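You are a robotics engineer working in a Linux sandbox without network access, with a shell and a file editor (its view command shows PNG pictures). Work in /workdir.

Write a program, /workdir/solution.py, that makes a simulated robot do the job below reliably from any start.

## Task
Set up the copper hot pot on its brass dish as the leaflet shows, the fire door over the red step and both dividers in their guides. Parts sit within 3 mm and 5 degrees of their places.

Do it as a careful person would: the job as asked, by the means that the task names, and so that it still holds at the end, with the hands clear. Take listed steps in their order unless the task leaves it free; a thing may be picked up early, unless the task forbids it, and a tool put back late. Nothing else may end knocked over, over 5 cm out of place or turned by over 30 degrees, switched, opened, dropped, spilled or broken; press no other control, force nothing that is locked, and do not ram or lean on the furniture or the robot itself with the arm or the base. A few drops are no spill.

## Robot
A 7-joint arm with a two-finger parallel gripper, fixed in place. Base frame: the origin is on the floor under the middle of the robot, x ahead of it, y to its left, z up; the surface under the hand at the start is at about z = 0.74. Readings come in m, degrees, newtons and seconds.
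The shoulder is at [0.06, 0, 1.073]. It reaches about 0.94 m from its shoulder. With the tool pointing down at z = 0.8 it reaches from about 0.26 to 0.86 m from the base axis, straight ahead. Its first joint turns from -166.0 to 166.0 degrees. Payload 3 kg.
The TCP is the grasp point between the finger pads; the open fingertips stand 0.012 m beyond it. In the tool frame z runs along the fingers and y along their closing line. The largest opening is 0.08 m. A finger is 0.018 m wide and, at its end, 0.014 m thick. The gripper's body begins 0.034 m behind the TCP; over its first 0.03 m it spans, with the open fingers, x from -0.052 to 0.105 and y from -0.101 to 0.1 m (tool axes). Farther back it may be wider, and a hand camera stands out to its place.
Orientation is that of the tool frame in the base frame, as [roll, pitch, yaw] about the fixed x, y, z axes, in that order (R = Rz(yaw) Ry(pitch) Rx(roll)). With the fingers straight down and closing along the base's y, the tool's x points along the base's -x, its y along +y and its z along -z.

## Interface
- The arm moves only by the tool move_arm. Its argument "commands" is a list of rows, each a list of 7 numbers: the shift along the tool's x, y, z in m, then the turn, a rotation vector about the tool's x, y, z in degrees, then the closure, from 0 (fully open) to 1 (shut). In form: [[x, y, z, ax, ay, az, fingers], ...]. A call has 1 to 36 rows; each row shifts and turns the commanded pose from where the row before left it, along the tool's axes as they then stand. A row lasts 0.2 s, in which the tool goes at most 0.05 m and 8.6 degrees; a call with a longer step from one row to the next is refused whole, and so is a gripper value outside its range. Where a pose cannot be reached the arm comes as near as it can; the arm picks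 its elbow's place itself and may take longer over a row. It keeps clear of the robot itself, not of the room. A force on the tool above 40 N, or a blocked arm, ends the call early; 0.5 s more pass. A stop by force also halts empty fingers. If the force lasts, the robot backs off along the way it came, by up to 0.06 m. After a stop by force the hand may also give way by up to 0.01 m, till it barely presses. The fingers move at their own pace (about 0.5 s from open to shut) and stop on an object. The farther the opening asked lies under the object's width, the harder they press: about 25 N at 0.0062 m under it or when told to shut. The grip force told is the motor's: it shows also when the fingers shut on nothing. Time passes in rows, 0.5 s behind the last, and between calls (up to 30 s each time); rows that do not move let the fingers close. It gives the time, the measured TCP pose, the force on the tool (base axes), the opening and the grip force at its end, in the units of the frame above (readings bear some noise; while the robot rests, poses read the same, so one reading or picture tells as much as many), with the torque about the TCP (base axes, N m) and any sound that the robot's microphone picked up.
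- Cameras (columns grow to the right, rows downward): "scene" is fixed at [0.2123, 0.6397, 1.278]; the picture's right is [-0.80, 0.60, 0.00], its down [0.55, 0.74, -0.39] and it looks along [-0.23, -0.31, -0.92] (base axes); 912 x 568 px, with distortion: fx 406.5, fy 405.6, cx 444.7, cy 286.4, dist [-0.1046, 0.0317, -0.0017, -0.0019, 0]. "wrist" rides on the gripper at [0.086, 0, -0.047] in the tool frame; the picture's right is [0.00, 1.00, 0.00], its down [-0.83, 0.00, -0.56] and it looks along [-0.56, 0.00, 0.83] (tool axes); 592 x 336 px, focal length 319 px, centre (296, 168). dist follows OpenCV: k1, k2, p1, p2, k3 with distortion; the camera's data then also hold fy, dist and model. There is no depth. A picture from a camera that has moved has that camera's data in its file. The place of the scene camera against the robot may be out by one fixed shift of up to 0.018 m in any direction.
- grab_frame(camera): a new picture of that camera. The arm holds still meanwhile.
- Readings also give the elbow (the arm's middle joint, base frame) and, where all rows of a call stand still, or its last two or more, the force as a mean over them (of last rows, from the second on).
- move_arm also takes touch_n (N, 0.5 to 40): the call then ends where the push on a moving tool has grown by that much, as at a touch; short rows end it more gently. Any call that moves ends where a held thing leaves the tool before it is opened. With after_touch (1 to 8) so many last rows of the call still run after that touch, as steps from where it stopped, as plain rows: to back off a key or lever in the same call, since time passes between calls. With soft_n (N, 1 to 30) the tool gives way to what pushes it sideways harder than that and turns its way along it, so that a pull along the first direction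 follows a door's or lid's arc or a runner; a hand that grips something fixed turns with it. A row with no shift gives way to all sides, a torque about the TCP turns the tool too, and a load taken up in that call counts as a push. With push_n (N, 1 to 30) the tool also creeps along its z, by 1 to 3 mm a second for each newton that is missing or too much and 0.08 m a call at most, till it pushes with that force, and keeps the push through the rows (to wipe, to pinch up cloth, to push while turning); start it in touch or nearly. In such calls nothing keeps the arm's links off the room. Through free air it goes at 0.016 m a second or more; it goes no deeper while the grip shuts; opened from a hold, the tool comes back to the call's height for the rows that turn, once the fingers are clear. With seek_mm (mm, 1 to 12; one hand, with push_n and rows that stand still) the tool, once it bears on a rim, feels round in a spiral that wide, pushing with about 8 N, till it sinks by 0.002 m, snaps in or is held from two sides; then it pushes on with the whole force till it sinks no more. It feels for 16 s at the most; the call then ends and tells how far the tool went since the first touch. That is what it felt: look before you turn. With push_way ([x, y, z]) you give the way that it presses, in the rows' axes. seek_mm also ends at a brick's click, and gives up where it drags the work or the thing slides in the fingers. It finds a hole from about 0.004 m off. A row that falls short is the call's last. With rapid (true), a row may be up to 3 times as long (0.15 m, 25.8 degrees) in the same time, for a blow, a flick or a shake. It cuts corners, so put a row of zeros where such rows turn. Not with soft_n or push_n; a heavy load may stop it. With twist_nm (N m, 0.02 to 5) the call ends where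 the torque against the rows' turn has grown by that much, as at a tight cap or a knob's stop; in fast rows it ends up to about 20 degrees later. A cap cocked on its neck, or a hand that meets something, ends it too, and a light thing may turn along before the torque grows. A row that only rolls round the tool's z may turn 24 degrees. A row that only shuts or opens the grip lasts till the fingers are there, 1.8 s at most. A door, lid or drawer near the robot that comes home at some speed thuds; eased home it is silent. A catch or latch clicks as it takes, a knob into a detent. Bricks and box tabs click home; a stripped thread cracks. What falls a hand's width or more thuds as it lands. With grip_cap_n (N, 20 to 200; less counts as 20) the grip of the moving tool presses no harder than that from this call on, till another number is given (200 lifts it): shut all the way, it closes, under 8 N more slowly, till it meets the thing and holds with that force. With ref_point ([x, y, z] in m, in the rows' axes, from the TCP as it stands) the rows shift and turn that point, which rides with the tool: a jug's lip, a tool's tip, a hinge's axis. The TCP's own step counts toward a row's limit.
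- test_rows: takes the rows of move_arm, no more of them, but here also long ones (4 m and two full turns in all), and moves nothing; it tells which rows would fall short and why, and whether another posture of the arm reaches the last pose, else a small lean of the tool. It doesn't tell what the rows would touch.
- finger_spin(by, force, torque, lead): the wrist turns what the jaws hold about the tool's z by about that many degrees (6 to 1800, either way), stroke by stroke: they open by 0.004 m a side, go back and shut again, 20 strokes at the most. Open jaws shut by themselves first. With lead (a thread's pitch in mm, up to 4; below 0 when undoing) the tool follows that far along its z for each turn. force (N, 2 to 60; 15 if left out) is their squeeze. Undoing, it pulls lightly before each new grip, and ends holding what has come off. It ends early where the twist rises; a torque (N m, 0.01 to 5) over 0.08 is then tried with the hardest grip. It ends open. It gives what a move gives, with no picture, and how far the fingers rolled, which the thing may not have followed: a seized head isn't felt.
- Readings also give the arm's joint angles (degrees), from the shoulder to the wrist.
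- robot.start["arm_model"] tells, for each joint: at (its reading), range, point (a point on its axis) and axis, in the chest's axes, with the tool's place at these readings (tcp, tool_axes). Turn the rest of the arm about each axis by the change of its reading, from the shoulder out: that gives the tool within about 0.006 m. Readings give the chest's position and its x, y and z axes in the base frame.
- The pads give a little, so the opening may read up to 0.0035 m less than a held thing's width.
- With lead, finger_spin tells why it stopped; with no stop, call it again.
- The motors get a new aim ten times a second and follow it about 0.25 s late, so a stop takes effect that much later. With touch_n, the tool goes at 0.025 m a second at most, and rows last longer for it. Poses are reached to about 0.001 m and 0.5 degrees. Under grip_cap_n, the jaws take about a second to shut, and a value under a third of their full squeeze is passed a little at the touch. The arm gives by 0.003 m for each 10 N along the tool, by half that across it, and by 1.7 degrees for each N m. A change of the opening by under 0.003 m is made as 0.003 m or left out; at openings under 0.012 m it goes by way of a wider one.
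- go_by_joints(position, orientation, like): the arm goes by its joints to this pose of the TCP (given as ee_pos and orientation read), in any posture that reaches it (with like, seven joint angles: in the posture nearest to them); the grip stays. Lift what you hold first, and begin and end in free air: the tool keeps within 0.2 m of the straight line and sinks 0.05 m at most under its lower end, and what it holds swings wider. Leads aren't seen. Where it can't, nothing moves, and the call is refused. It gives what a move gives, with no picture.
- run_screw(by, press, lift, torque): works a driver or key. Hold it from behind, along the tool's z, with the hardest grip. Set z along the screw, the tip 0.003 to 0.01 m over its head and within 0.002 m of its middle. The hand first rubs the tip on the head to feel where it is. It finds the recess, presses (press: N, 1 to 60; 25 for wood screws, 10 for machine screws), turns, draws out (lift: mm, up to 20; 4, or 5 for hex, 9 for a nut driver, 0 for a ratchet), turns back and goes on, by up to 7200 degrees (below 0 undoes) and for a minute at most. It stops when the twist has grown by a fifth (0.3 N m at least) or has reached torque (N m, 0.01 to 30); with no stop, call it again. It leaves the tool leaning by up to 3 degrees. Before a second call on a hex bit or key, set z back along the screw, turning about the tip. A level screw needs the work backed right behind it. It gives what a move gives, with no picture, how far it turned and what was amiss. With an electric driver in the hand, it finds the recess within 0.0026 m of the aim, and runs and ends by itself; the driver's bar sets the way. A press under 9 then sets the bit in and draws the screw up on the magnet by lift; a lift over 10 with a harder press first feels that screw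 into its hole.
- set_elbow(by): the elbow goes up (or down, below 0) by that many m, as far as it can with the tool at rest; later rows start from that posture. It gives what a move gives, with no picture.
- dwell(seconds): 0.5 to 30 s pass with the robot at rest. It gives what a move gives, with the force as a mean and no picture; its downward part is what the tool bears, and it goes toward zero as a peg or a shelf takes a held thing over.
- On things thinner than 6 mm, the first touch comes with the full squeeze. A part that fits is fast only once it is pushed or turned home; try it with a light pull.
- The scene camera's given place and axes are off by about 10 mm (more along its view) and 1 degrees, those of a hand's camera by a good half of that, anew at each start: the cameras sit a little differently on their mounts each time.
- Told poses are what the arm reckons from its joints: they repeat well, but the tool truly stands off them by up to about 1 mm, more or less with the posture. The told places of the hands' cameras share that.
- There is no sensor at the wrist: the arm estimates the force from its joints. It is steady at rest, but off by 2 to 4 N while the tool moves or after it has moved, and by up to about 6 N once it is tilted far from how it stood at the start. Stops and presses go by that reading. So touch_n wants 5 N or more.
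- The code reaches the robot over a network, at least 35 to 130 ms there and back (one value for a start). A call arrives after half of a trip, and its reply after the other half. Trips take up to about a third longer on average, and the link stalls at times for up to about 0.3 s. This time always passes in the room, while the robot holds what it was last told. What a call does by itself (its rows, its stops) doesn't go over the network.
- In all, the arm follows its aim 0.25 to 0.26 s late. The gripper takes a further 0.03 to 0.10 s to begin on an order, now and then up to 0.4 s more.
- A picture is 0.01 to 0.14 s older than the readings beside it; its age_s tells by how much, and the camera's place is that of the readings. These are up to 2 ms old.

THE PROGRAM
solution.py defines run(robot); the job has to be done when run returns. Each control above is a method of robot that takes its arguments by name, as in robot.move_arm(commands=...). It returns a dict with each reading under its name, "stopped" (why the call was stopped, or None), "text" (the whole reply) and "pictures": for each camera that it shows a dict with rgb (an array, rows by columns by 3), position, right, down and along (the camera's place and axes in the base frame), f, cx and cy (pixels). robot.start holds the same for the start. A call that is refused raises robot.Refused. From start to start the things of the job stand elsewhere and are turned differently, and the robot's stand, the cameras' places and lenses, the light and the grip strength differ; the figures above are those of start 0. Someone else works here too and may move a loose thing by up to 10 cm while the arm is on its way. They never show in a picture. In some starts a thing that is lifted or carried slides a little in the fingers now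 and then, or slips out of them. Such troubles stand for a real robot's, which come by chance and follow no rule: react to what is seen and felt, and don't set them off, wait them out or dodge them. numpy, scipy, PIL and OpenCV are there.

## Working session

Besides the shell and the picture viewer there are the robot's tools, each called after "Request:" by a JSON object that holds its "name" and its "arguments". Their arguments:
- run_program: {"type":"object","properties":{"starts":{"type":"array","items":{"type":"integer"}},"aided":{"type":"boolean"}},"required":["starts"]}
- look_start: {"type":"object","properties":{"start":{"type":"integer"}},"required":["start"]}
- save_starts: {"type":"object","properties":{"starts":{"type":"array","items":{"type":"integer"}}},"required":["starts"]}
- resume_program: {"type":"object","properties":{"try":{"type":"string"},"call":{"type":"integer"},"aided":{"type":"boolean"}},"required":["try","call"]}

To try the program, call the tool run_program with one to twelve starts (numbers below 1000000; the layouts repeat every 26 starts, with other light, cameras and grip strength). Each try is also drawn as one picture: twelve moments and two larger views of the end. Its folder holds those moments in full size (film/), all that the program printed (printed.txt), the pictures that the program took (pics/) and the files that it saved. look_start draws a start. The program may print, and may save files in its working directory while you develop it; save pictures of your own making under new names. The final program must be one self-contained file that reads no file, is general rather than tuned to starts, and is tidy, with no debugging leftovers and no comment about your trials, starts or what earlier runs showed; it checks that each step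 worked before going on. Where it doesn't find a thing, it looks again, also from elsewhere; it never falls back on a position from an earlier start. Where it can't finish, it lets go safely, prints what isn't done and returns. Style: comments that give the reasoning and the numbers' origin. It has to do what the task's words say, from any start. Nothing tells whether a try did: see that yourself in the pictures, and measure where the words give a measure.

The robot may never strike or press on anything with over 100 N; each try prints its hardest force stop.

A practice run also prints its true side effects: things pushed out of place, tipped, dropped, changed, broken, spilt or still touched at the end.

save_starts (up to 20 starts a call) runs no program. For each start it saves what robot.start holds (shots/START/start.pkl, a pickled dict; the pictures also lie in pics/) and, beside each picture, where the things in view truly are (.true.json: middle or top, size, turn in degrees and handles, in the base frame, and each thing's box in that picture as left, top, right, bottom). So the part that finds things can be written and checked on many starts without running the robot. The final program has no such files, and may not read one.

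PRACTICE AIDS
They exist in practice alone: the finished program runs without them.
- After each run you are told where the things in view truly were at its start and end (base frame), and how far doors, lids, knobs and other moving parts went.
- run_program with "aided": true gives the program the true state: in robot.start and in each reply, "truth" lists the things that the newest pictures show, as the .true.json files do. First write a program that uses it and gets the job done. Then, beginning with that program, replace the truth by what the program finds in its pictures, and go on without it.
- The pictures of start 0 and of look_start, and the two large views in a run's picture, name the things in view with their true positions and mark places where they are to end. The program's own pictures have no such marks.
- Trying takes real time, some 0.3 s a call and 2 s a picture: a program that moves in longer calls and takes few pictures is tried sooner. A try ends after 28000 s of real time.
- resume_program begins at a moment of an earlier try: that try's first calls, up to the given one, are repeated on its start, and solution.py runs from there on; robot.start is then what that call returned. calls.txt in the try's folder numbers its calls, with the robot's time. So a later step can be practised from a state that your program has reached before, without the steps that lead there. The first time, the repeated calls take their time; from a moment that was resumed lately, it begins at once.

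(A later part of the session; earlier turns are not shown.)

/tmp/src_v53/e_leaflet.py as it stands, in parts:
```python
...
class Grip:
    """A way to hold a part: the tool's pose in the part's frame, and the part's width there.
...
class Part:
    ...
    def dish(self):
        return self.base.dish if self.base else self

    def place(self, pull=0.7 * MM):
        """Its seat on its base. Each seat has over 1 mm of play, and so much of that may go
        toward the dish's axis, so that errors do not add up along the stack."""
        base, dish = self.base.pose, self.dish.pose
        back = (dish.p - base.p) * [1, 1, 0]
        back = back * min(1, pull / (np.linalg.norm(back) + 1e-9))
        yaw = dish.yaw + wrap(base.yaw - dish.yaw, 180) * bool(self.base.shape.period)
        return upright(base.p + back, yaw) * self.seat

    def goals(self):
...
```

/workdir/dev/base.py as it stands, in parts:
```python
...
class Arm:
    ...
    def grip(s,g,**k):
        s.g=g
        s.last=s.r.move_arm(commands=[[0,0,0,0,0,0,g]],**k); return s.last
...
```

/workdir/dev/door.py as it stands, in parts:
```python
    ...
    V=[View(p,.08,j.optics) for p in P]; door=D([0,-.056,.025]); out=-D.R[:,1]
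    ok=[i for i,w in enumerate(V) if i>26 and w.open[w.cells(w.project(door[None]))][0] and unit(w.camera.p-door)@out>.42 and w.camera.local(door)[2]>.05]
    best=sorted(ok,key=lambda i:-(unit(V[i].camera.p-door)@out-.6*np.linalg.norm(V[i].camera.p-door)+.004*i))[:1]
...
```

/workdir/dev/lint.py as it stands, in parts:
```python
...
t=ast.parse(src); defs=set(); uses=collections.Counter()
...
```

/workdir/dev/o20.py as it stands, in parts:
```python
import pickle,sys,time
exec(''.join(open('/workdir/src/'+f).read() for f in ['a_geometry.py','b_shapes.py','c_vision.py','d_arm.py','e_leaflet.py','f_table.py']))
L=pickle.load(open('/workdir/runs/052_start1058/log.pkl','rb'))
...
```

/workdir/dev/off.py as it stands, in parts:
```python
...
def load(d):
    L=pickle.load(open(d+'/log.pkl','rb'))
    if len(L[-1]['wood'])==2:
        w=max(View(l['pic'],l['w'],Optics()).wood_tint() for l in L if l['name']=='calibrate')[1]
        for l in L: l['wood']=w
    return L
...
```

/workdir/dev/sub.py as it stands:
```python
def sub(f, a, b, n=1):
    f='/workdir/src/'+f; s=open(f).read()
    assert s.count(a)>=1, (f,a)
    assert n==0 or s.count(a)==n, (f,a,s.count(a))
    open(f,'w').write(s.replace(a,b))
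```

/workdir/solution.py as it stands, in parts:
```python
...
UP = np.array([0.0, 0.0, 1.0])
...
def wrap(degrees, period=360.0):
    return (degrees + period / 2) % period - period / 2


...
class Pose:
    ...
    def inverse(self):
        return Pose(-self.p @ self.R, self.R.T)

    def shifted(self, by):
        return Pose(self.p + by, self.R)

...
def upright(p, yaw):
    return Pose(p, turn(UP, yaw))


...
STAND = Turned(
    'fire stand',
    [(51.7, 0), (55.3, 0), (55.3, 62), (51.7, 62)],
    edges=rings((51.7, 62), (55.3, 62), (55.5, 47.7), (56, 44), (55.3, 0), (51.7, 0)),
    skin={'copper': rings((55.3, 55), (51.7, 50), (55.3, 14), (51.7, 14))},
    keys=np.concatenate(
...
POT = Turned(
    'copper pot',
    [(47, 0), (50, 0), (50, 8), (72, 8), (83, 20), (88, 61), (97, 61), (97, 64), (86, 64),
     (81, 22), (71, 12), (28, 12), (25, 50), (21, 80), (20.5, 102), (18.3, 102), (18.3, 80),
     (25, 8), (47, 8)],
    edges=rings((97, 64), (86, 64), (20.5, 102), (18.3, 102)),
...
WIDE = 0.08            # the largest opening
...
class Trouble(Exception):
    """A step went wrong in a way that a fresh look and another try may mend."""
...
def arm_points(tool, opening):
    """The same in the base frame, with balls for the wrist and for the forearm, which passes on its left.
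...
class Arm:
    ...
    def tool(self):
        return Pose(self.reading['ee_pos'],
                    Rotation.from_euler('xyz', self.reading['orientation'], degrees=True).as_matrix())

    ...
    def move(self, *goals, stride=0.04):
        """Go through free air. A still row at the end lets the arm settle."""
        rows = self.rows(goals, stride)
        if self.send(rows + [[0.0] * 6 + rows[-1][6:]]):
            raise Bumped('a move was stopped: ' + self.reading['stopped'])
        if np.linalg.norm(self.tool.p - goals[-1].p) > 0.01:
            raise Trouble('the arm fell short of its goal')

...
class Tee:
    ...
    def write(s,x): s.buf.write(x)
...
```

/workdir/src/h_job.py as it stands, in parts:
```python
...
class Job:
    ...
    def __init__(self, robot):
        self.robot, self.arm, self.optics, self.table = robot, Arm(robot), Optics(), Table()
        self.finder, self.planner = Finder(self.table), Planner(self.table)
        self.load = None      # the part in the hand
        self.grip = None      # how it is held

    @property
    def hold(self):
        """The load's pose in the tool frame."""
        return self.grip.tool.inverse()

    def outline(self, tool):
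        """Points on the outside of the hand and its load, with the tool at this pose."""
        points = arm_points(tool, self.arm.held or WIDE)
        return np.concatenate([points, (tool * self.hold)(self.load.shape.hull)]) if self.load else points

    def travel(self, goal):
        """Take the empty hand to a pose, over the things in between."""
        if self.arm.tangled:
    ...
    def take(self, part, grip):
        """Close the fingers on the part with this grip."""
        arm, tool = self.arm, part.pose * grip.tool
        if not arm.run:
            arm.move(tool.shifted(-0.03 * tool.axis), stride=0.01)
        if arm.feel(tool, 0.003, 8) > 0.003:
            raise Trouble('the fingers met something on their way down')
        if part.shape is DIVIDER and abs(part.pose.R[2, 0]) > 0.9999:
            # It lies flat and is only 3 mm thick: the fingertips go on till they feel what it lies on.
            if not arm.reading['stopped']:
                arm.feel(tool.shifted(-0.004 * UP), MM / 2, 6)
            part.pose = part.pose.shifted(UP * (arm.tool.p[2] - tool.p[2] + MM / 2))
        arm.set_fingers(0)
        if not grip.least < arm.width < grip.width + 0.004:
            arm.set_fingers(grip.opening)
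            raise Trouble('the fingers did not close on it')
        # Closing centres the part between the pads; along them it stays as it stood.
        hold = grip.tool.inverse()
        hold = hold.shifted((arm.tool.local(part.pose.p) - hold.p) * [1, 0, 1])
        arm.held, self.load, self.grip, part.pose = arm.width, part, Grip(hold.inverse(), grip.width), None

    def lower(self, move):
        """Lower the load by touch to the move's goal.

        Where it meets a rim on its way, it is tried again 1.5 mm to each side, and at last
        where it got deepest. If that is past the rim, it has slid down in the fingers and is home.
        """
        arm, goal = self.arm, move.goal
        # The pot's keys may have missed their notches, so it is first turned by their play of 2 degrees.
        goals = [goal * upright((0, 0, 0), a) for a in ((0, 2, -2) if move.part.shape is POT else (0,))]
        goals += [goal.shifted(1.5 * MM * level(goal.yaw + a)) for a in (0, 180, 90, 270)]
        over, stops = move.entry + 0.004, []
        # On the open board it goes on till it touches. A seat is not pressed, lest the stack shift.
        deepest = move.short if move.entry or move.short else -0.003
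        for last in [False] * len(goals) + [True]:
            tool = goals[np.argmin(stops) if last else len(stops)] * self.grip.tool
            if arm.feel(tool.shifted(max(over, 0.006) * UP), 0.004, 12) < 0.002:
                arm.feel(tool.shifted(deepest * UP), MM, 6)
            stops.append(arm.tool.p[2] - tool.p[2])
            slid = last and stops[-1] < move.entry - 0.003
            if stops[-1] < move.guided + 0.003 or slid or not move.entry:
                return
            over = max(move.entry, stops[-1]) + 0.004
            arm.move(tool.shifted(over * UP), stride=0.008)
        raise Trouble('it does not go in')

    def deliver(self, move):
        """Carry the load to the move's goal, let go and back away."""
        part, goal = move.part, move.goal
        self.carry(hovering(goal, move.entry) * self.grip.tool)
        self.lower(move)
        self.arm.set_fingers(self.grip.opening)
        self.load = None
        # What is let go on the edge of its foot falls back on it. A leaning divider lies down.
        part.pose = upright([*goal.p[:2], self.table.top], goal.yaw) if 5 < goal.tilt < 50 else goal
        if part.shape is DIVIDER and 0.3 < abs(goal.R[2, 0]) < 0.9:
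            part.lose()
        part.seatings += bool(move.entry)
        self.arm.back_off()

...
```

Request:
{"name": "resume_program", "arguments": {"try": "053_start1070", "call": 92, "aided": true}}

```text
start 1070: the program ran to its end; ended at 420 s after 95 calls; force stops 0; side effects: none; picture: runs/054_start1070/film.png
truly, at the start (base frame, m): fuel holder middle [0.356, 0.499, 0.763], turned -131.0 degrees; fuel block middle [0.252, 0.475, 0.766], turned 120.0 degrees; burner ring middle [0.641, 0.274, 0.765], turned -164.0 degrees; fire stand middle [0.2, 0.591, 0.78], turned -46.0 degrees; copper pot middle [0.439, 0.609, 0.803], turned -45.0 degrees; broth divider middle [0.638, 0.154, 0.774], turned -45.0 degrees; broth divider middle [0.694, 0.098, 0.774], turned -45.0 degrees; ring lid middle [0.812, 0.212, 0.77], turned 136.0 degrees; flue pipe middle [0.578, 0.152, 0.783], turned -55.0 degrees; damper cap middle [0.483, 0.241, 0.766], turned 164.0 degrees; bamboo board middle [0.556, 0.398, 0.752], turned -45.0 degrees; brass dish middle [0.588, 0.43, 0.76], turned -45.0 degrees
truly, at the end (base frame, m): fire stand middle [0.589, 0.429, 0.788], turned -43.0 degrees; copper pot middle [0.589, 0.43, 0.862], turned -43.0 degrees; broth divider middle [0.638, 0.154, 0.774], turned -45.0 degrees; broth divider middle [0.694, 0.098, 0.774], turned -45.0 degrees; ring lid middle [0.812, 0.212, 0.77], turned 136.0 degrees; flue pipe middle [0.578, 0.152, 0.783], turned -55.0 degrees; damper cap middle [0.483, 0.241, 0.766], turned 164.0 degrees; brass dish middle [0.588, 0.43, 0.76], turned -45.0 degrees; bamboo board middle [0.557, 0.398, 0.752], turned -45.0 degrees; hot pot leaflet middle [0.626, 0.765, 0.873],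 turned -39.0 degrees
stand -44.59172484614461
== fire stand  call 0 pic 1 t=0
   locate   fire stand    err [-0.8 -0.6 -1.2] tilt 0.1/0 yaw -42.5/-43.0 e0.61 c0.90 s1.00
   off place [ 0.3  0.3 -0.5] tilt 0.1 rel dish [0.3 0.4 4.5]
== copper pot  call 4 pic 3 t=220
   locate   copper pot    err [-0.5 -0.7 -1.3] tilt 0.1/0 yaw -44.6/-45.0 e0.77 c0.84 s1.00
   move copper pot from tilt 0 to seat tilt 0: width 44 part lean 0 world lean 0/0 room 71.4 short 0 run 0, call 8
   feel take: short 1.2 lean 0 bearing 25 [1.2, 0.0, -0.6]
   width 45.6
   feel lower: short 15.1 lean 0 bearing 46 [-0.8, -0.8, -3.8]
   feel lower: short 27.1 lean 0 bearing 48 [-0.2, 0.6, -4.1]
   feel lower: short 27.2 lean 0 bearing 44 [-0.4, 0.8, -5.6]
   feel lower: short 27.2 lean 0 bearing 46 [0.4, -0.3, -6.3]
   feel lower: short 28.0 lean 0 bearing 46 [-0.5, -0.7, -5.3]
   feel lower: short 27.6 lean 0 bearing 47 [0.0, -0.6, -4.3]
   feel lower: short 27.2 lean 0 bearing 46 [1.5, 0.5, -6.6]
   feel lower: short 27.1 lean 0 bearing 46 [0.8, 1.0, -4.9]
copper pot: it does not go in
   recover: tool [587.5 430.6 923.4] foot 89 up, 1 from dish, call 38 t=284
   feel lower: short 13.7 lean 0 bearing 10 [0.6, -0.2, -5.0]
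== copper pot  call 44 pic 6 t=297
   locate   copper pot    err [-0.8 -0.6 -1.2] tilt 0.1/0 yaw -56.4/-56.0 e0.77 c0.84 s1.00
check_stack: dish moved [0. 0. 0.] 0.0
== fire stand  call 52 pic 10 t=314
   locate   fire stand    err [-0.4 -0.1 -1.3] tilt 0.2/0 yaw -42.6/-43.0 e0.61 c0.89 s1.00
   off place [ 0.9  0.3 -0.6] tilt 0.2 rel dish [0.8 0.3 4.4]
== burner ring  call 56 pic 12 t=328
   locate   burner ring   err [-0.9 -0.6 -1.3] tilt 0.3/0 e0.58 c0.87 s1.00
   off place [-0.6 -0.5 -0.6] tilt 0.3 rel dish [-0.6 -0.4 18.4]
== copper pot  call 60 pic 14 t=342
cpu 38 s, 22 pictures
```

```bash
cd /workdir && python3 - <<'E'
exec(open('dev/sub.py').read())
sub('h_job.py','''        self.grip = None      # how it is held
''','''        self.grip = None      # how it is held
        self.sag = 0.0        # how far it may have slid down in the fingers
''')
sub('h_job.py','''        points = arm_points(tool, self.arm.held or WIDE)
        return np.concatenate([points, (tool * self.hold)(self.load.shape.hull)]) if self.load else points
''','''        points = arm_points(tool, self.arm.held or WIDE)
        if not self.load:
            return points
        return np.concatenate([points, (tool * self.hold)(self.load.shape.hull) - self.sag * UP])
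''')
sub('h_job.py','''        arm.held, self.load, self.grip, part.pose = arm.width, part, Grip(hold.inverse(), grip.width), None
''','''        arm.held, self.load, self.grip, part.pose = arm.width, part, Grip(hold.inverse(), grip.width), None
        # The heavy pot hangs by 30 mm of a tapering chimney; routes allow for only 20 mm of sliding.
        self.sag = 0.01 if part.shape is POT else 0.0
''')
sub('h_job.py','''            arm.move(tool.shifted(over * UP), stride=0.008)
        raise Trouble('it does not go in')
''','''            arm.move(tool.shifted(over * UP), stride=0.008)
        self.sag = min(stops)
        raise Trouble('it does not go in')
''')
sub('e_leaflet.py','''        yaw = dish.yaw + wrap(base.yaw - dish.yaw, 180) * bool(self.base.shape.period)
        return upright(base.p + back, yaw) * self.seat
''','''        askew = wrap(base.yaw - dish.yaw, 180) * bool(self.base.shape.period)
        if self.base.shape is STAND:
            # Its turn is both set and measured to a degree, so half of what shows is the measuring.
            askew -= np.clip(askew / 2, -1, 1)
        return upright(base.p + back, dish.yaw + askew) * self.seat
''')
E
python3 dev/lint.py; python3 dev/resume2.py 053_start1071 4 "T.parts[4].placed=False; del T.parts[6:]"; sed -i 's/if l and (not l.startswith((.  .,.==.,.survey.)) or/if l and (True or/' solution.py
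```

```text
unused []
2250 solution.py
```

Request:
{"name": "resume_program", "arguments": {"try": "053_start1071", "call": 106, "aided": true}}

```text
start 1071: the program ran to its end; ended at 425 s after 82 calls; force stops 0; side effects: none; picture: runs/055_start1071/film.png
truly, at the start (base frame, m): fuel holder middle [0.062, 0.555, 0.763], turned 0.0 degrees; fuel block middle [0.115, 0.486, 0.754], turned 19.0 degrees; burner ring middle [0.222, 0.514, 0.765], turned 147.0 degrees; fire stand middle [-0.046, 0.567, 0.783], turned 0.0 degrees; copper pot middle [0.03, 0.741, 0.803], turned 0.0 degrees; broth divider middle [0.492, 0.56, 0.774], turned 0.0 degrees; broth divider middle [0.572, 0.56, 0.774], turned 0.0 degrees; ring lid middle [0.539, 0.723, 0.77], turned -70.0 degrees; flue pipe middle [0.388, 0.486, 0.772], turned 161.0 degrees; damper cap middle [0.324, 0.59, 0.766], turned -21.0 degrees; bamboo board middle [0.262, 0.675, 0.752], turned 0.0 degrees; brass dish middle [0.262, 0.72, 0.76], turned 0.0 degrees
truly, at the end (base frame, m): copper pot middle [0.263, 0.721, 0.862], turned 2.0 degrees; broth divider middle [0.492, 0.56, 0.774], turned 0.0 degrees; broth divider middle [0.572, 0.56, 0.774], turned 0.0 degrees; ring lid middle [0.539, 0.723, 0.77], turned -70.0 degrees; flue pipe middle [0.388, 0.485, 0.772], turned 161.0 degrees; damper cap middle [0.324, 0.59, 0.766], turned -21.0 degrees; brass dish middle [0.262, 0.72, 0.76], turned 0.0 degrees; bamboo board middle [0.262, 0.675, 0.752], turned 0.0 degrees
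== fire stand  call 0 pic 1 t=0
   locate   fire stand    err [ 1.   0.1 -0.6] tilt 0.1/0 yaw -1.7/-2.0 e0.67 c0.91 s1.00
   off place [ 0.1  0.8 -0.5] tilt 0.1 rel dish [0.1 0.8 4.5]
== copper pot  call 4 pic 3 t=251
   locate   copper pot    err [ 1.   0.5 -0.8] tilt 0.1/0 yaw -0.5/0.0 e0.82 c0.83 s1.00
   move copper pot from tilt 0 to seat tilt 0: width 44 part lean 0 world lean 0/0 room 71.3 short 0 run 0, call 8
   feel take: short 0.8 lean 0 bearing 20 [-1.3, 0.5, 0.9]
   width 45.0
   feel lower: short 7.0 lean 0 bearing 38 [0.1, -0.4, -2.1]
   feel lower: short 6.6 lean 0 bearing 40 [-0.8, 0.4, -4.6]
   feel lower: short 7.0 lean 0 bearing 35 [-0.6, 0.4, -5.3]
   feel lower: short 6.6 lean 0 bearing 38 [-0.7, 1.0, -5.3]
   feel lower: short 7.2 lean 0 bearing 38 [0.5, -0.1, -4.7]
   feel lower: short 6.8 lean 0 bearing 38 [-1.8, -0.6, -5.4]
   feel lower: short 6.8 lean 0 bearing 38 [-1.2, 0.1, -1.9]
   feel lower: short 6.8 lean 0 bearing 40 [-1.6, -1.1, -2.8]
copper pot: it does not go in
   recover: tool [263.1 720.7 905.6] foot 70 up, 0 from dish, call 39 t=319
   feel lower: short 9.3 lean 0 bearing 20 [-1.8, 1.4, -3.2]
== copper pot  call 46 pic 6 t=332
   locate   copper pot    err [ 0.7  1.  -0.8] tilt 0.0/0 yaw 0.0/1.0 e0.83 c0.83 s1.00
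check_stack: dish moved [0. 0. 0.] 0.0
== fire stand  call 54 pic 10 t=350
   locate   fire stand    err [ 0.7  0.8 -0.8] tilt 0.3/0 yaw 2.2/1.0 e0.62 c0.91 s1.00
   off place [ 0.8  0.5 -0.6] tilt 0.3 rel dish [0.7 0.7 4.4]
== burner ring  call 58 pic 12 t=363
   locate   burner ring   err [-0.1  0.3 -0.8] tilt 0.3/0 e0.60 c0.85 s1.00
   off place [ 0.   1.  -0.6] tilt 0.3 rel dish [-0.   1.  18.4]
== copper pot  call 62 pic 14 t=377
   locate   copper pot    err [ 0.8  0.9 -0.8] tilt 0.0/0 yaw 0.1/1.0 e0.83 c0.82 s1.00
cpu 33 s, 19 pictures
```

```bash
cd /workdir && python3 - <<'E'
s=open('src/h_job.py').read(); o=open('/tmp/src_v53/h_job.py').read()
cut=lambda t:(t.index("    def lower(self, move):"),t.index("    def deliver(self, move):"))
a,b=cut(s); c,d=cut(o)
low=o[c:d].replace("        raise Trouble('it does not go in')\n","        self.sag = min(stops)\n        raise Trouble('it does not go in')\n")
open('src/h_job.py','w').write(s[:a]+low+s[b:])
E
python3 dev/lint.py; dev/build.sh final; diff /tmp/sol_v53.py solution.py; cp solution.py /tmp/sol_v56.py; cp -r src /tmp/src_v56; grep -n -i -E "start [0-9]|trial|debug|hack|truth|open\(|earlier run|pickle|TODO" solution.py
```

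```text
unused []
2140 solution.py
1097,1098c1097,1101
<         yaw = dish.yaw + wrap(base.yaw - dish.yaw, 180) * bool(self.base.shape.period)
<         return upright(base.p + back, yaw) * self.seat
---
>         askew = wrap(base.yaw - dish.yaw, 180) * bool(self.base.shape.period)
>         if self.base.shape is STAND:
>             # Its turn is both set and measured to a degree, so half of what shows is the measuring.
>             askew -= np.clip(askew / 2, -1, 1)
>         return upright(base.p + back, dish.yaw + askew) * self.seat
1758a1762
>         self.sag = 0.0        # how far it may have slid down in the fingers
1768c1772,1774
<         return np.concatenate([points, (tool * self.hold)(self.load.shape.hull)]) if self.load else points
---
>         if not self.load:
>             return points
>         return np.concatenate([points, (tool * self.hold)(self.load.shape.hull) - self.sag * UP])
1960a1967,1968
>         # The heavy pot hangs by 30 mm of a tapering chimney; routes allow for only 20 mm of sliding.
>         self.sag = 0.01 if part.shape is POT else 0.0
1982a1991
>         self.sag = min(stops)
```

Request:
{"name": "run_program", "arguments": {"starts": [1075,1076,1077,1078,1079,1080,1081,1082,1083,1084]}}

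```text
start 1075: the program ran to its end; ended at 580 s after 229 calls; force stops 0; side effects: none; picture: runs/056_start1075/film.png
truly, at the start (base frame, m): fuel holder middle [0.062, 0.555, 0.763], turned 0.0 degrees; fuel block middle [0.145, 0.515, 0.766], turned 5.0 degrees; burner ring middle [0.216, 0.576, 0.765], turned 65.0 degrees; fire stand middle [-0.073, 0.559, 0.783], turned 88.0 degrees; copper pot middle [0.03, 0.741, 0.803], turned 0.0 degrees; broth divider middle [0.492, 0.56, 0.774], turned 0.0 degrees; broth divider middle [0.572, 0.56, 0.774], turned 0.0 degrees; ring lid middle [0.46, 0.733, 0.77], turned 93.0 degrees; flue pipe middle [0.338, 0.561, 0.783], turned -28.0 degrees; damper cap middle [0.302, 0.489, 0.757], turned 11.0 degrees
truly, at the end (base frame, m): copper pot middle [0.264, 0.719, 0.862], turned -1.0 degrees; ring lid middle [0.264, 0.72, 0.887], turned 4.0 degrees; flue pipe middle [0.264, 0.72, 0.934], turned -29.0 degrees; damper cap middle [0.264, 0.72, 0.973], turned 12.0 degrees; bamboo board middle [0.262, 0.675, 0.752], turned 0.0 degrees
fire stand: it slipped out of the fingers
The hot pot is set up.

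start 1076: the program ran to its end; ended at 550 s after 228 calls; force stops 0; side effects: none; picture: runs/056_start1076/film.png
truly, at the start (base frame, m): fuel holder middle [0.295, 0.49, 0.763], turned -45.0 degrees; fuel block middle [0.41, 0.262, 0.758], turned -46.0 degrees; burner ring middle [0.369, 0.351, 0.765], turned -45.0 degrees; fire stand middle [0.179, 0.592, 0.781], turned -167.0 degrees; copper pot middle [0.404, 0.644, 0.803], turned -45.0 degrees; broth divider middle [0.602, 0.189, 0.774], turned -45.0 degrees; broth divider middle [0.659, 0.133, 0.774], turned -45.0 degrees; ring lid middle [0.759, 0.271, 0.77], turned -15.0 degrees; flue pipe middle [0.527, 0.233, 0.783], turned 80.0 degrees; damper cap middle [0.503, 0.326, 0.766], turned -114.0 degrees; bamboo board middle [0.521, 0.433, 0.752], turned -45.0 degrees; brass dish middle [0.553, 0.465, 0.76], turned -45.0 degrees
truly, at the end (base frame, m): fire stand middle [0.553, 0.466, 0.788], turned -43.0 degrees; copper pot middle [0.553, 0.466, 0.862], turned -44.0 degrees; ring lid middle [0.553, 0.465, 0.887], turned 15.0 degrees; flue pipe middle [0.554, 0.465, 0.934], turned 95.0 degrees; damper cap middle [0.553, 0.465, 0.973], turned -113.0 degrees; brass dish middle [0.553, 0.465, 0.76], turned -45.0 degrees; bamboo board middle [0.521, 0.433, 0.752], turned -45.0 degrees; hot pot leaflet middle [0.654, 0.812, 0.873], turned -58.0 degrees
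The hot pot is set up.

start 1077: the program ran to its end; ended at 532 s after 228 calls; force stops 0; side effects: none; picture: runs/056_start1077/film.png
truly, at the start (base frame, m): fuel holder middle [0.279, 0.525, 0.763], turned -158.0 degrees; fuel block middle [0.188, 0.502, 0.76], turned -139.0 degrees; burner ring middle [0.525, 0.375, 0.765], turned 38.0 degrees; fire stand middle [0.156, 0.646, 0.783], turned -45.0 degrees; copper pot middle [0.333, 0.715, 0.803], turned -45.0 degrees; broth divider middle [0.532, 0.26, 0.774], turned -45.0 degrees; broth divider middle [0.588, 0.204, 0.774], turned -45.0 degrees; ring lid middle [0.702, 0.323, 0.77], turned 127.0 degrees; flue pipe middle [0.39, 0.387, 0.783], turned -8.0 degrees; damper cap middle [0.31, 0.443, 0.766], turned -136.0 degrees; bamboo board middle [0.45, 0.504, 0.752], turned -45.0 degrees; brass dish middle [0.482, 0.536, 0.76], turned -45.0 degrees
truly, at the end (base frame, m): fire stand middle [0.483, 0.537, 0.788], turned -43.0 degrees; copper pot middle [0.483, 0.535, 0.862], turned -43.0 degrees; ring lid middle [0.484, 0.535, 0.887], turned 161.0 degrees; flue pipe middle [0.483, 0.536, 0.934], turned -8.0 degrees; damper cap middle [0.482, 0.536, 0.973], turned -136.0 degrees; brass dish middle [0.482, 0.536, 0.76], turned -45.0 degrees; bamboo board middle [0.45, 0.504, 0.752], turned -45.0 degrees; hot pot leaflet middle [0.565, 0.864, 0.873], turned -32.0 degrees
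The hot pot is set up.

start 1078: the program ran to its end; ended at 780 s after 317 calls; force stops 0; side effects: none; picture: runs/056_start1078/film.png
truly, at the start (base frame, m): fuel holder middle [0.153, 0.631, 0.763], turned -45.0 degrees; fuel block middle [0.351, 0.456, 0.766], turned -47.0 degrees; burner ring middle [0.267, 0.518, 0.765], turned -45.0 degrees; fire stand middle [0.046, 0.742, 0.783], turned -142.0 degrees; copper pot middle [0.262, 0.786, 0.803], turned -45.0 degrees; broth divider middle [0.461, 0.331, 0.774], turned -45.0 degrees; broth divider middle [0.518, 0.274, 0.774], turned -45.0 degrees; ring lid middle [0.622, 0.418, 0.77], turned -132.0 degrees; flue pipe middle [0.383, 0.349, 0.783], turned 16.0 degrees; damper cap middle [0.285, 0.408, 0.759], turned 173.0 degrees; bamboo board middle [0.38, 0.575, 0.752], turned -45.0 degrees; brass dish middle [0.412, 0.607, 0.76], turned -45.0 degrees
truly, at the end (base frame, m): copper pot middle [0.413, 0.608, 0.862], turned -46.0 degrees; ring lid middle [0.413, 0.608, 0.887], turned -103.0 degrees; flue pipe middle [0.412, 0.607, 0.934], turned 34.0 degrees; damper cap middle [0.412, 0.607, 0.973], turned 53.0 degrees; brass dish middle [0.412, 0.607, 0.76], turned -45.0 degrees; bamboo board middle [0.38, 0.575, 0.752], turned -45.0 degrees
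fuel holder: it slipped out of the fingers
damper cap: it slipped out of the fingers
damper cap: it slipped out of the fingers
The hot pot is set up.

start 1079: the program ran to its end; ended at 585 s after 227 calls; force stops 0; side effects: none; picture: runs/056_start1079/film.png
truly, at the start (base frame, m): fuel holder middle [0.018, 0.59, 0.763], turned 8.0 degrees; fuel block middle [0.095, 0.52, 0.766], turned -74.0 degrees; burner ring middle [0.201, 0.52, 0.765], turned -124.0 degrees; fire stand middle [-0.096, 0.567, 0.783], turned 0.0 degrees; copper pot middle [-0.02, 0.741, 0.803], turned 0.0 degrees; broth divider middle [0.442, 0.56, 0.774], turned 0.0 degrees; broth divider middle [0.522, 0.56, 0.774], turned 0.0 degrees; ring lid middle [0.468, 0.784, 0.77], turned -123.0 degrees; flue pipe middle [0.403, 0.546, 0.783], turned -84.0 degrees; damper cap middle [0.286, 0.518, 0.766], turned -32.0 degrees
truly, at the end (base frame, m): copper pot middle [0.213, 0.72, 0.862], turned 1.0 degrees; ring lid middle [0.214, 0.719, 0.887], turned -92.0 degrees; flue pipe middle [0.212, 0.72, 0.934], turned -68.0 degrees; damper cap middle [0.211, 0.72, 0.973], turned -16.0 degrees; brass dish middle [0.212, 0.72, 0.76], turned 0.0 degrees; bamboo board middle [0.212, 0.675, 0.752], turned 0.0 degrees; hot pot leaflet middle [-0.006, 1.015, 0.873], turned 11.0 degrees
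fire stand: it is no longer where it was
The hot pot is set up.

start 1080: the program ran to its end; ended at 556 s after 231 calls; force stops 0; side effects: none; picture: runs/056_start1080/film.png
truly, at the start (base frame, m): fuel holder middle [0.321, 0.498, 0.763], turned -44.0 degrees; fuel block middle [0.255, 0.434, 0.76], turned 17.0 degrees; burner ring middle [0.423, 0.354, 0.765], turned -126.0 degrees; fire stand middle [0.206, 0.575, 0.783], turned -20.0 degrees; copper pot middle [0.404, 0.644, 0.803], turned -45.0 degrees; broth divider middle [0.602, 0.19, 0.774], turned -45.0 degrees; broth divider middle [0.659, 0.133, 0.774], turned -45.0 degrees; ring lid middle [0.697, 0.32, 0.77], turned 54.0 degrees; flue pipe middle [0.56, 0.242, 0.783], turned 177.0 degrees; damper cap middle [0.592, 0.099, 0.757], turned -12.0 degrees
truly, at the end (base frame, m): copper pot middle [0.554, 0.465, 0.862], turned -45.0 degrees; ring lid middle [0.554, 0.464, 0.887], turned 24.0 degrees; flue pipe middle [0.553, 0.465, 0.934], turned -168.0 degrees; damper cap middle [0.554, 0.465, 0.973], turned 4.0 degrees; bamboo board middle [0.521, 0.433, 0.752], turned -45.0 degrees
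The hot pot is set up.

start 1081: the program ran to its end; ended at 547 s after 228 calls; force stops 0; side effects: none; picture: runs/056_start1081/film.png
truly, at the start (base frame, m): fuel holder middle [0.325, 0.518, 0.763], turned -111.0 degrees; fuel block middle [0.475, 0.303, 0.766], turned 134.0 degrees; burner ring middle [0.431, 0.392, 0.765], turned -49.0 degrees; fire stand middle [0.167, 0.578, 0.78], turned -62.0 degrees; copper pot middle [0.404, 0.644, 0.803], turned -45.0 degrees; broth divider middle [0.602, 0.189, 0.774], turned -45.0 degrees; broth divider middle [0.659, 0.133, 0.774], turned -45.0 degrees; ring lid middle [0.742, 0.259, 0.77], turned -53.0 degrees; flue pipe middle [0.329, 0.407, 0.783], turned -114.0 degrees; damper cap middle [0.519, 0.172, 0.757], turned 168.0 degrees; bamboo board middle [0.521, 0.433, 0.752], turned -45.0 degrees; brass dish middle [0.553, 0.465, 0.76], turned -45.0 degrees
truly, at the end (base frame, m): fire stand middle [0.553, 0.466, 0.788], turned -44.0 degrees; copper pot middle [0.553, 0.466, 0.862], turned -44.0 degrees; ring lid middle [0.553, 0.466, 0.887], turned -37.0 degrees; flue pipe middle [0.553, 0.466, 0.934], turned -129.0 degrees; damper cap middle [0.553, 0.466, 0.973], turned -119.0 degrees; brass dish middle [0.553, 0.465, 0.76], turned -45.0 degrees; bamboo board middle [0.521, 0.433, 0.752], turned -45.0 degrees
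damper cap: it slipped out of the fingers
The hot pot is set up.

start 1082: the program ran to its end; ended at 521 s after 213 calls; force stops 0; side effects: none; picture: runs/056_start1082/film.png
truly, at the start (base frame, m): fuel holder middle [0.245, 0.603, 0.763], turned 43.0 degrees; fuel block middle [0.319, 0.369, 0.759], turned 79.0 degrees; burner ring middle [0.302, 0.524, 0.765], turned 125.0 degrees; fire stand middle [0.123, 0.662, 0.783], turned 103.0 degrees; copper pot middle [0.333, 0.715, 0.803], turned -45.0 degrees; broth divider middle [0.532, 0.26, 0.774], turned -45.0 degrees; broth divider middle [0.588, 0.204, 0.774], turned -45.0 degrees; ring lid middle [0.682, 0.404, 0.77], turned -108.0 degrees; flue pipe middle [0.513, 0.297, 0.783], turned 47.0 degrees; damper cap middle [0.421, 0.366, 0.766], turned 8.0 degrees; bamboo board middle [0.45, 0.504, 0.752], turned -45.0 degrees; brass dish middle [0.482, 0.536, 0.76], turned -45.0 degrees
truly, at the end (base frame, m): fire stand middle [0.481, 0.535, 0.788], turned -41.0 degrees; copper pot middle [0.481, 0.534, 0.862], turned -41.0 degrees; ring lid middle [0.482, 0.534, 0.887], turned -80.0 degrees; flue pipe middle [0.482, 0.535, 0.934], turned 76.0 degrees; damper cap middle [0.483, 0.536, 0.973], turned 23.0 degrees; brass dish middle [0.482, 0.536, 0.76], turned -45.0 degrees; bamboo board middle [0.45, 0.504, 0.752], turned -45.0 degrees
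The hot pot is set up.

start 1083: the program ran to its end; ended at 564 s after 238 calls; force stops 0; side effects: none; picture: runs/056_start1083/film.png
truly, at the start (base frame, m): fuel holder middle [0.012, 0.505, 0.763], turned 0.0 degrees; fuel block middle [0.09, 0.505, 0.766], turned 0.0 degrees; burner ring middle [0.2, 0.448, 0.763], turned -95.0 degrees; fire stand middle [-0.119, 0.494, 0.783], turned -44.0 degrees; copper pot middle [-0.02, 0.691, 0.803], turned 0.0 degrees; broth divider middle [0.442, 0.51, 0.774], turned 0.0 degrees; broth divider middle [0.522, 0.51, 0.774], turned 0.0 degrees; ring lid middle [0.456, 0.731, 0.77], turned 73.0 degrees; flue pipe middle [0.378, 0.468, 0.783], turned 172.0 degrees; damper cap middle [0.288, 0.484, 0.766], turned 37.0 degrees; bamboo board middle [0.212, 0.625, 0.752], turned 0.0 degrees; brass dish middle [0.212, 0.67, 0.76], turned 0.0 degrees
truly, at the end (base frame, m): copper pot middle [0.213, 0.67, 0.862], turned -1.0 degrees; ring lid middle [0.212, 0.669, 0.887], turned 86.0 degrees; flue pipe middle [0.213, 0.67, 0.934], turned -174.0 degrees; damper cap middle [0.212, 0.67, 0.973], turned 52.0 degrees; brass dish middle [0.212, 0.67, 0.76], turned 0.0 degrees; bamboo board middle [0.212, 0.625, 0.752], turned 0.0 degrees; hot pot leaflet middle [0.004, 0.966, 0.873], turned 13.0 degrees
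fuel block: it is no longer where it was
The hot pot is set up.

start 1084: the program ran to its end; ended at 516 s after 212 calls; force stops 0; side effects: none; picture: runs/056_start1084/film.png
truly, at the start (base frame, m): fuel holder middle [0.06, 0.627, 0.763], turned -62.0 degrees; fuel block middle [0.051, 0.541, 0.76], turned 176.0 degrees; burner ring middle [0.173, 0.56, 0.765], turned -153.0 degrees; fire stand middle [-0.096, 0.617, 0.783], turned 0.0 degrees; copper pot middle [-0.02, 0.791, 0.803], turned 0.0 degrees; broth divider middle [0.442, 0.61, 0.774], turned 0.0 degrees; broth divider middle [0.522, 0.61, 0.774], turned 0.0 degrees; ring lid middle [0.474, 0.771, 0.77], turned 73.0 degrees; flue pipe middle [0.389, 0.609, 0.783], turned -138.0 degrees; damper cap middle [0.284, 0.629, 0.766], turned 97.0 degrees
truly, at the end (base frame, m): copper pot middle [0.212, 0.77, 0.862], turned -1.0 degrees; ring lid middle [0.213, 0.771, 0.887], turned 87.0 degrees; flue pipe middle [0.212, 0.77, 0.934], turned -124.0 degrees; damper cap middle [0.212, 0.771, 0.973], turned 112.0 degrees; bamboo board middle [0.212, 0.725, 0.752], turned 0.0 degrees; hot pot leaflet middle [0.024, 1.079, 0.873], turned 16.0 degrees
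The hot pot is set up.
```

```bash
cd /workdir && sed -i 's/unit(w.camera.p-door)@out>.42/unit(w.camera.p-door)@out>.33/' dev/door.py && (timeout 560 python3 dev/door.py 056 /tmp/d1.png 1075:.262,.72,0 1076:.553,.465,-45 1077:.482,.536,-45 1078:.412,.607,-45 1079:.212,.72,0 > /tmp/d1.txt 2>&1 &); timeout 560 python3 dev/door.py 056 /tmp/d2.png 1080:.553,.465,-45 1081:.553,.465,-45 1082:.482,.536,-45 1083:.212,.67,0 1084:.212,.77,0 > /tmp/d2.txt 2>&1; sleep 20; cat /tmp/d1.txt /tmp/d2.txt; python3 - <<'E'
import cv2,numpy as np
a=np.hstack([cv2.imread('/tmp/d1.png'),cv2.imread('/tmp/d2.png')]); t=[cv2.resize(a[:,i:i+400],None,fx=.8,fy=.8) for i in range(0,a.shape[1],400)]
while len(t)%4: t.append(t[0]*0)
cv2.imwrite('/tmp/doors.png',np.vstack([np.hstack(t[i:i+4]) for i in range(0,len(t),4)]))
E
python3 dev/inner.py 056; python3 -c "
import cv2,numpy as np
a=cv2.imread('/tmp/a.png'); h=a.shape[0]//2; cv2.imwrite('/tmp/i1.png',cv2.resize(np.hstack([a[:h],a[h:]]),None,fx=.62,fy=.62,interpolation=cv2.INTER_AREA))"
```

```text
1075 dish est-true [ 0.4 -0.7] | holder#18 1.2mm |  block#18 2.3mm | r ring#33 1.1mm |  stand#33 1.3mm -2.0° | er pot#38 1.7mm -1.7° | ivider#43 1.3mm -1.3° | ivider#48 3.2mm -1.1°
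1076 dish est-true [-0.4  0.8] | holder#21 1.0mm |  block#21 1.3mm | r ring#31 1.4mm |  stand#31 1.0mm +0.0° | er pot#36 0.6mm +1.7° | ivider#41 0.7mm +0.2° | ivider#46 1.0mm +0.1°
1077 dish est-true [0.8 0.4] | holder#13 0.6mm |  block#18 1.9mm | r ring#28 1.2mm |  stand#28 1.3mm +1.7° | er pot#36 1.3mm +0.3° | ivider#41 2.3mm +0.7° | ivider#46 1.2mm +0.4°
1078 dish est-true [ 0.1 -0.2] | holder#22 0.7mm |  block#27 2.0mm | r ring#43 0.8mm |  stand#43 0.8mm -1.7° | er pot#48 1.0mm -0.2° | ivider#53 1.1mm -1.0° | ivider#58 1.1mm -1.2°
1079 dish est-true [ 0.4 -0.2] | holder#20 0.6mm |  block#20 0.9mm | r ring#35 0.6mm |  stand#35 0.9mm +1.9° | er pot#40 1.4mm +0.3° | ivider#45 1.8mm +0.5° | ivider#50 1.0mm +0.7°
1080 dish est-true [-1.2  0.4] | holder#14 1.3mm |  block#19 1.5mm | r ring#29 1.5mm |  stand#29 1.4mm +0.2° | er pot#34 1.4mm +0.1° | ivider#39 2.3mm +0.2° | ivider#44 1.3mm +0.1°
1081 dish est-true [0.2 0.1] | holder#13 0.9mm |  block#18 2.4mm | r ring#28 1.2mm |  stand#28 0.8mm -0.6° | er pot#33 1.6mm -0.2° | ivider#38 1.3mm +0.4° | ivider#43 2.2mm +0.4°
1082 dish est-true [ 0.2 -0.4] | holder#13 1.1mm |  block#18 2.0mm | r ring#28 1.0mm |  stand#28 0.9mm -1.9° | er pot#33 0.8mm -2.1° | ivider#38 2.3mm -1.5° | ivider#43 2.0mm -1.5°
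1083 dish est-true [ 0.5 -0.1] | holder#13 1.0mm |  block#23 0.7mm | r ring#36 1.0mm |  stand#36 1.0mm -2.0° | er pot#41 1.0mm -1.7° | ivider#46 1.4mm -1.3° | ivider#51 1.2mm -1.4°
1084 dish est-true [0.3 0. ] | holder#13 1.1mm |  block#18 2.8mm | r ring#28 0.7mm |  stand#28 1.0mm -1.7° | er pot#33 0.8mm -1.7° | ivider#38 1.4mm -1.4° | ivider#43 1.2mm -1.9°
```

View /tmp/doors.png

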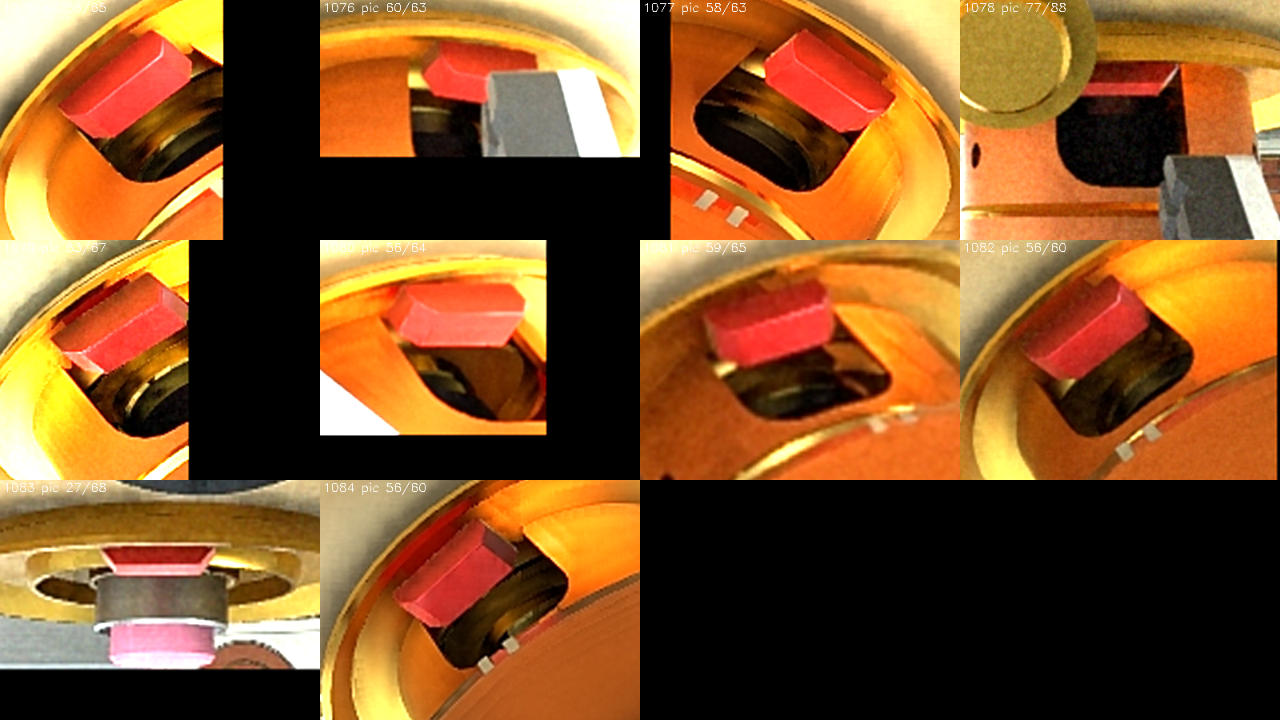

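View /tmp/i1.png

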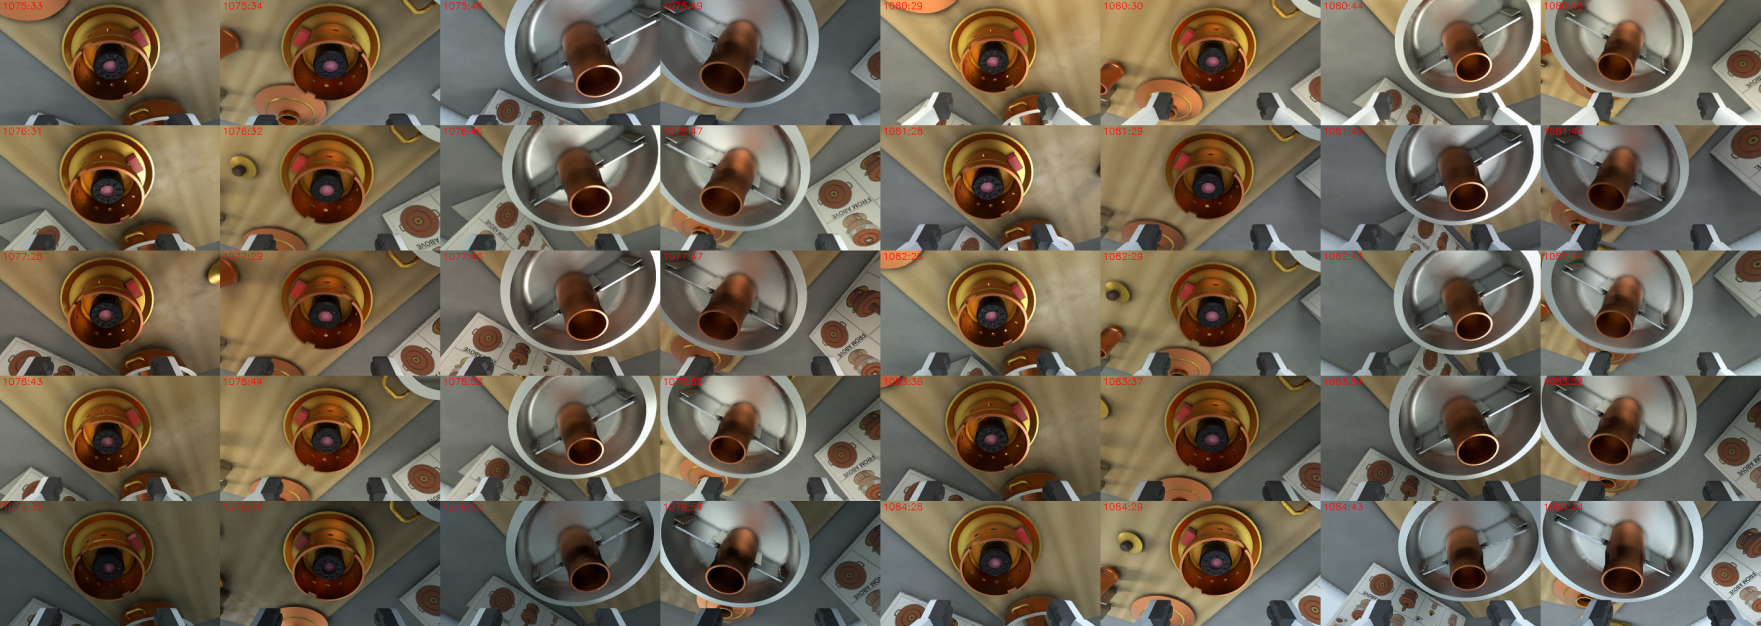

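```bash
cd /workdir && cmp solution.py /tmp/sol_v56.py && echo same && wc -l solution.py && ls && ls dev && cat dev/cal1.py
```

```text
same
2140 solution.py
__pycache__
dev
pics
runs
shots
solution.py
src
start0
base.py
bias.py
build.sh
cache
cal0.py
cal1.py
col.py
crop.py
divtrue.py
door.py
door2.py
drops.py
e_job_old.py
fk.py
geo.py
inner.py
lg.py
lids.py
lint.py
m.py
mc.py
mkdiv.py
mont.py
o1.py
o10.py
o11.py
o12.py
o13.py
o14.py
o15.py
o16.py
o17.py
o18.py
o19.py
o1b.py
o2.py
o20.py
o21.py
o22.py
o3.py
o4.py
o5.py
o6.py
o7.py
o8.py
o9.py
off.py
p.py
rect.py
replay.py
resume.py
resume2.py
rz.py
seats.py
side.py
src_v1
src_v2
sub.py
t1.py
tail.py
tail_full.py
tail_survey.py
tdiv.py
tdiv.sh
vt.py
exec(open('/workdir/dev/replay.py').read())
d=sys.argv[1]; P=pics(d); j=Job(Fake()); T=j.table; n=[1]; VS=[]
def picture():
    n[0]+=1; VS.append(View(P[n[0]-1],.08,j.optics)); return VS[-1]
j.picture=picture; j.look=lambda *a: picture(); j.arm.move=lambda *a,**k: None
j.robot.start=dict(j.robot.start,ee_pos=(View(P[0],.08,j.optics).tool.p).tolist())
j.find_dish(); print(T.dish.pose.p*1000,n); views=[picture() for _ in range(5)]; dish=T.dish
j.optics.wood = max(view.wood_tint() for view in views)[1]
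firsts = [search(DISH, [view], [dish.pose], cloud(0.03, 0.003, 0.018), 0.003, LEVEL).pose for view in views]
firsts = [best_yaw(DISH, pose, [view]) for pose, view in zip(firsts, views)]
for f,v in zip(firsts,views): print('first',f.p*1000,'%.1f %.1f e%.2f'%(f.yaw,f.tilt,Match(DISH,f,[v]).edges))
pose=upright(firsts[0].p, firsts[0].yaw)
for k in range(3):
    pose = refine(DISH, pose, views, (0.03, 0.03, 0.03, 1e-3, 1e-3, 20), reaches=(2, 4, 3, 2, 1.5, 1.5, 1.5), firsts=firsts)
    print(pose.p*1000,'%.1f'%pose.yaw,j.optics.slip.p*1000,Rotation.from_matrix(j.optics.slip.R).as_rotvec(degrees=True),[round(Match(DISH,pose,[v]).edges,2) for v in views])
    firsts=[search(DISH,[v],[pose],cloud(.009,.003,.006),.003,LEVEL).pose for v in views]
    print('   ',[ (f.p-pose.p)*1000 for f in firsts],[round(Match(DISH,f,[v]).edges,2) for f,v in zip(firsts,views)])
```

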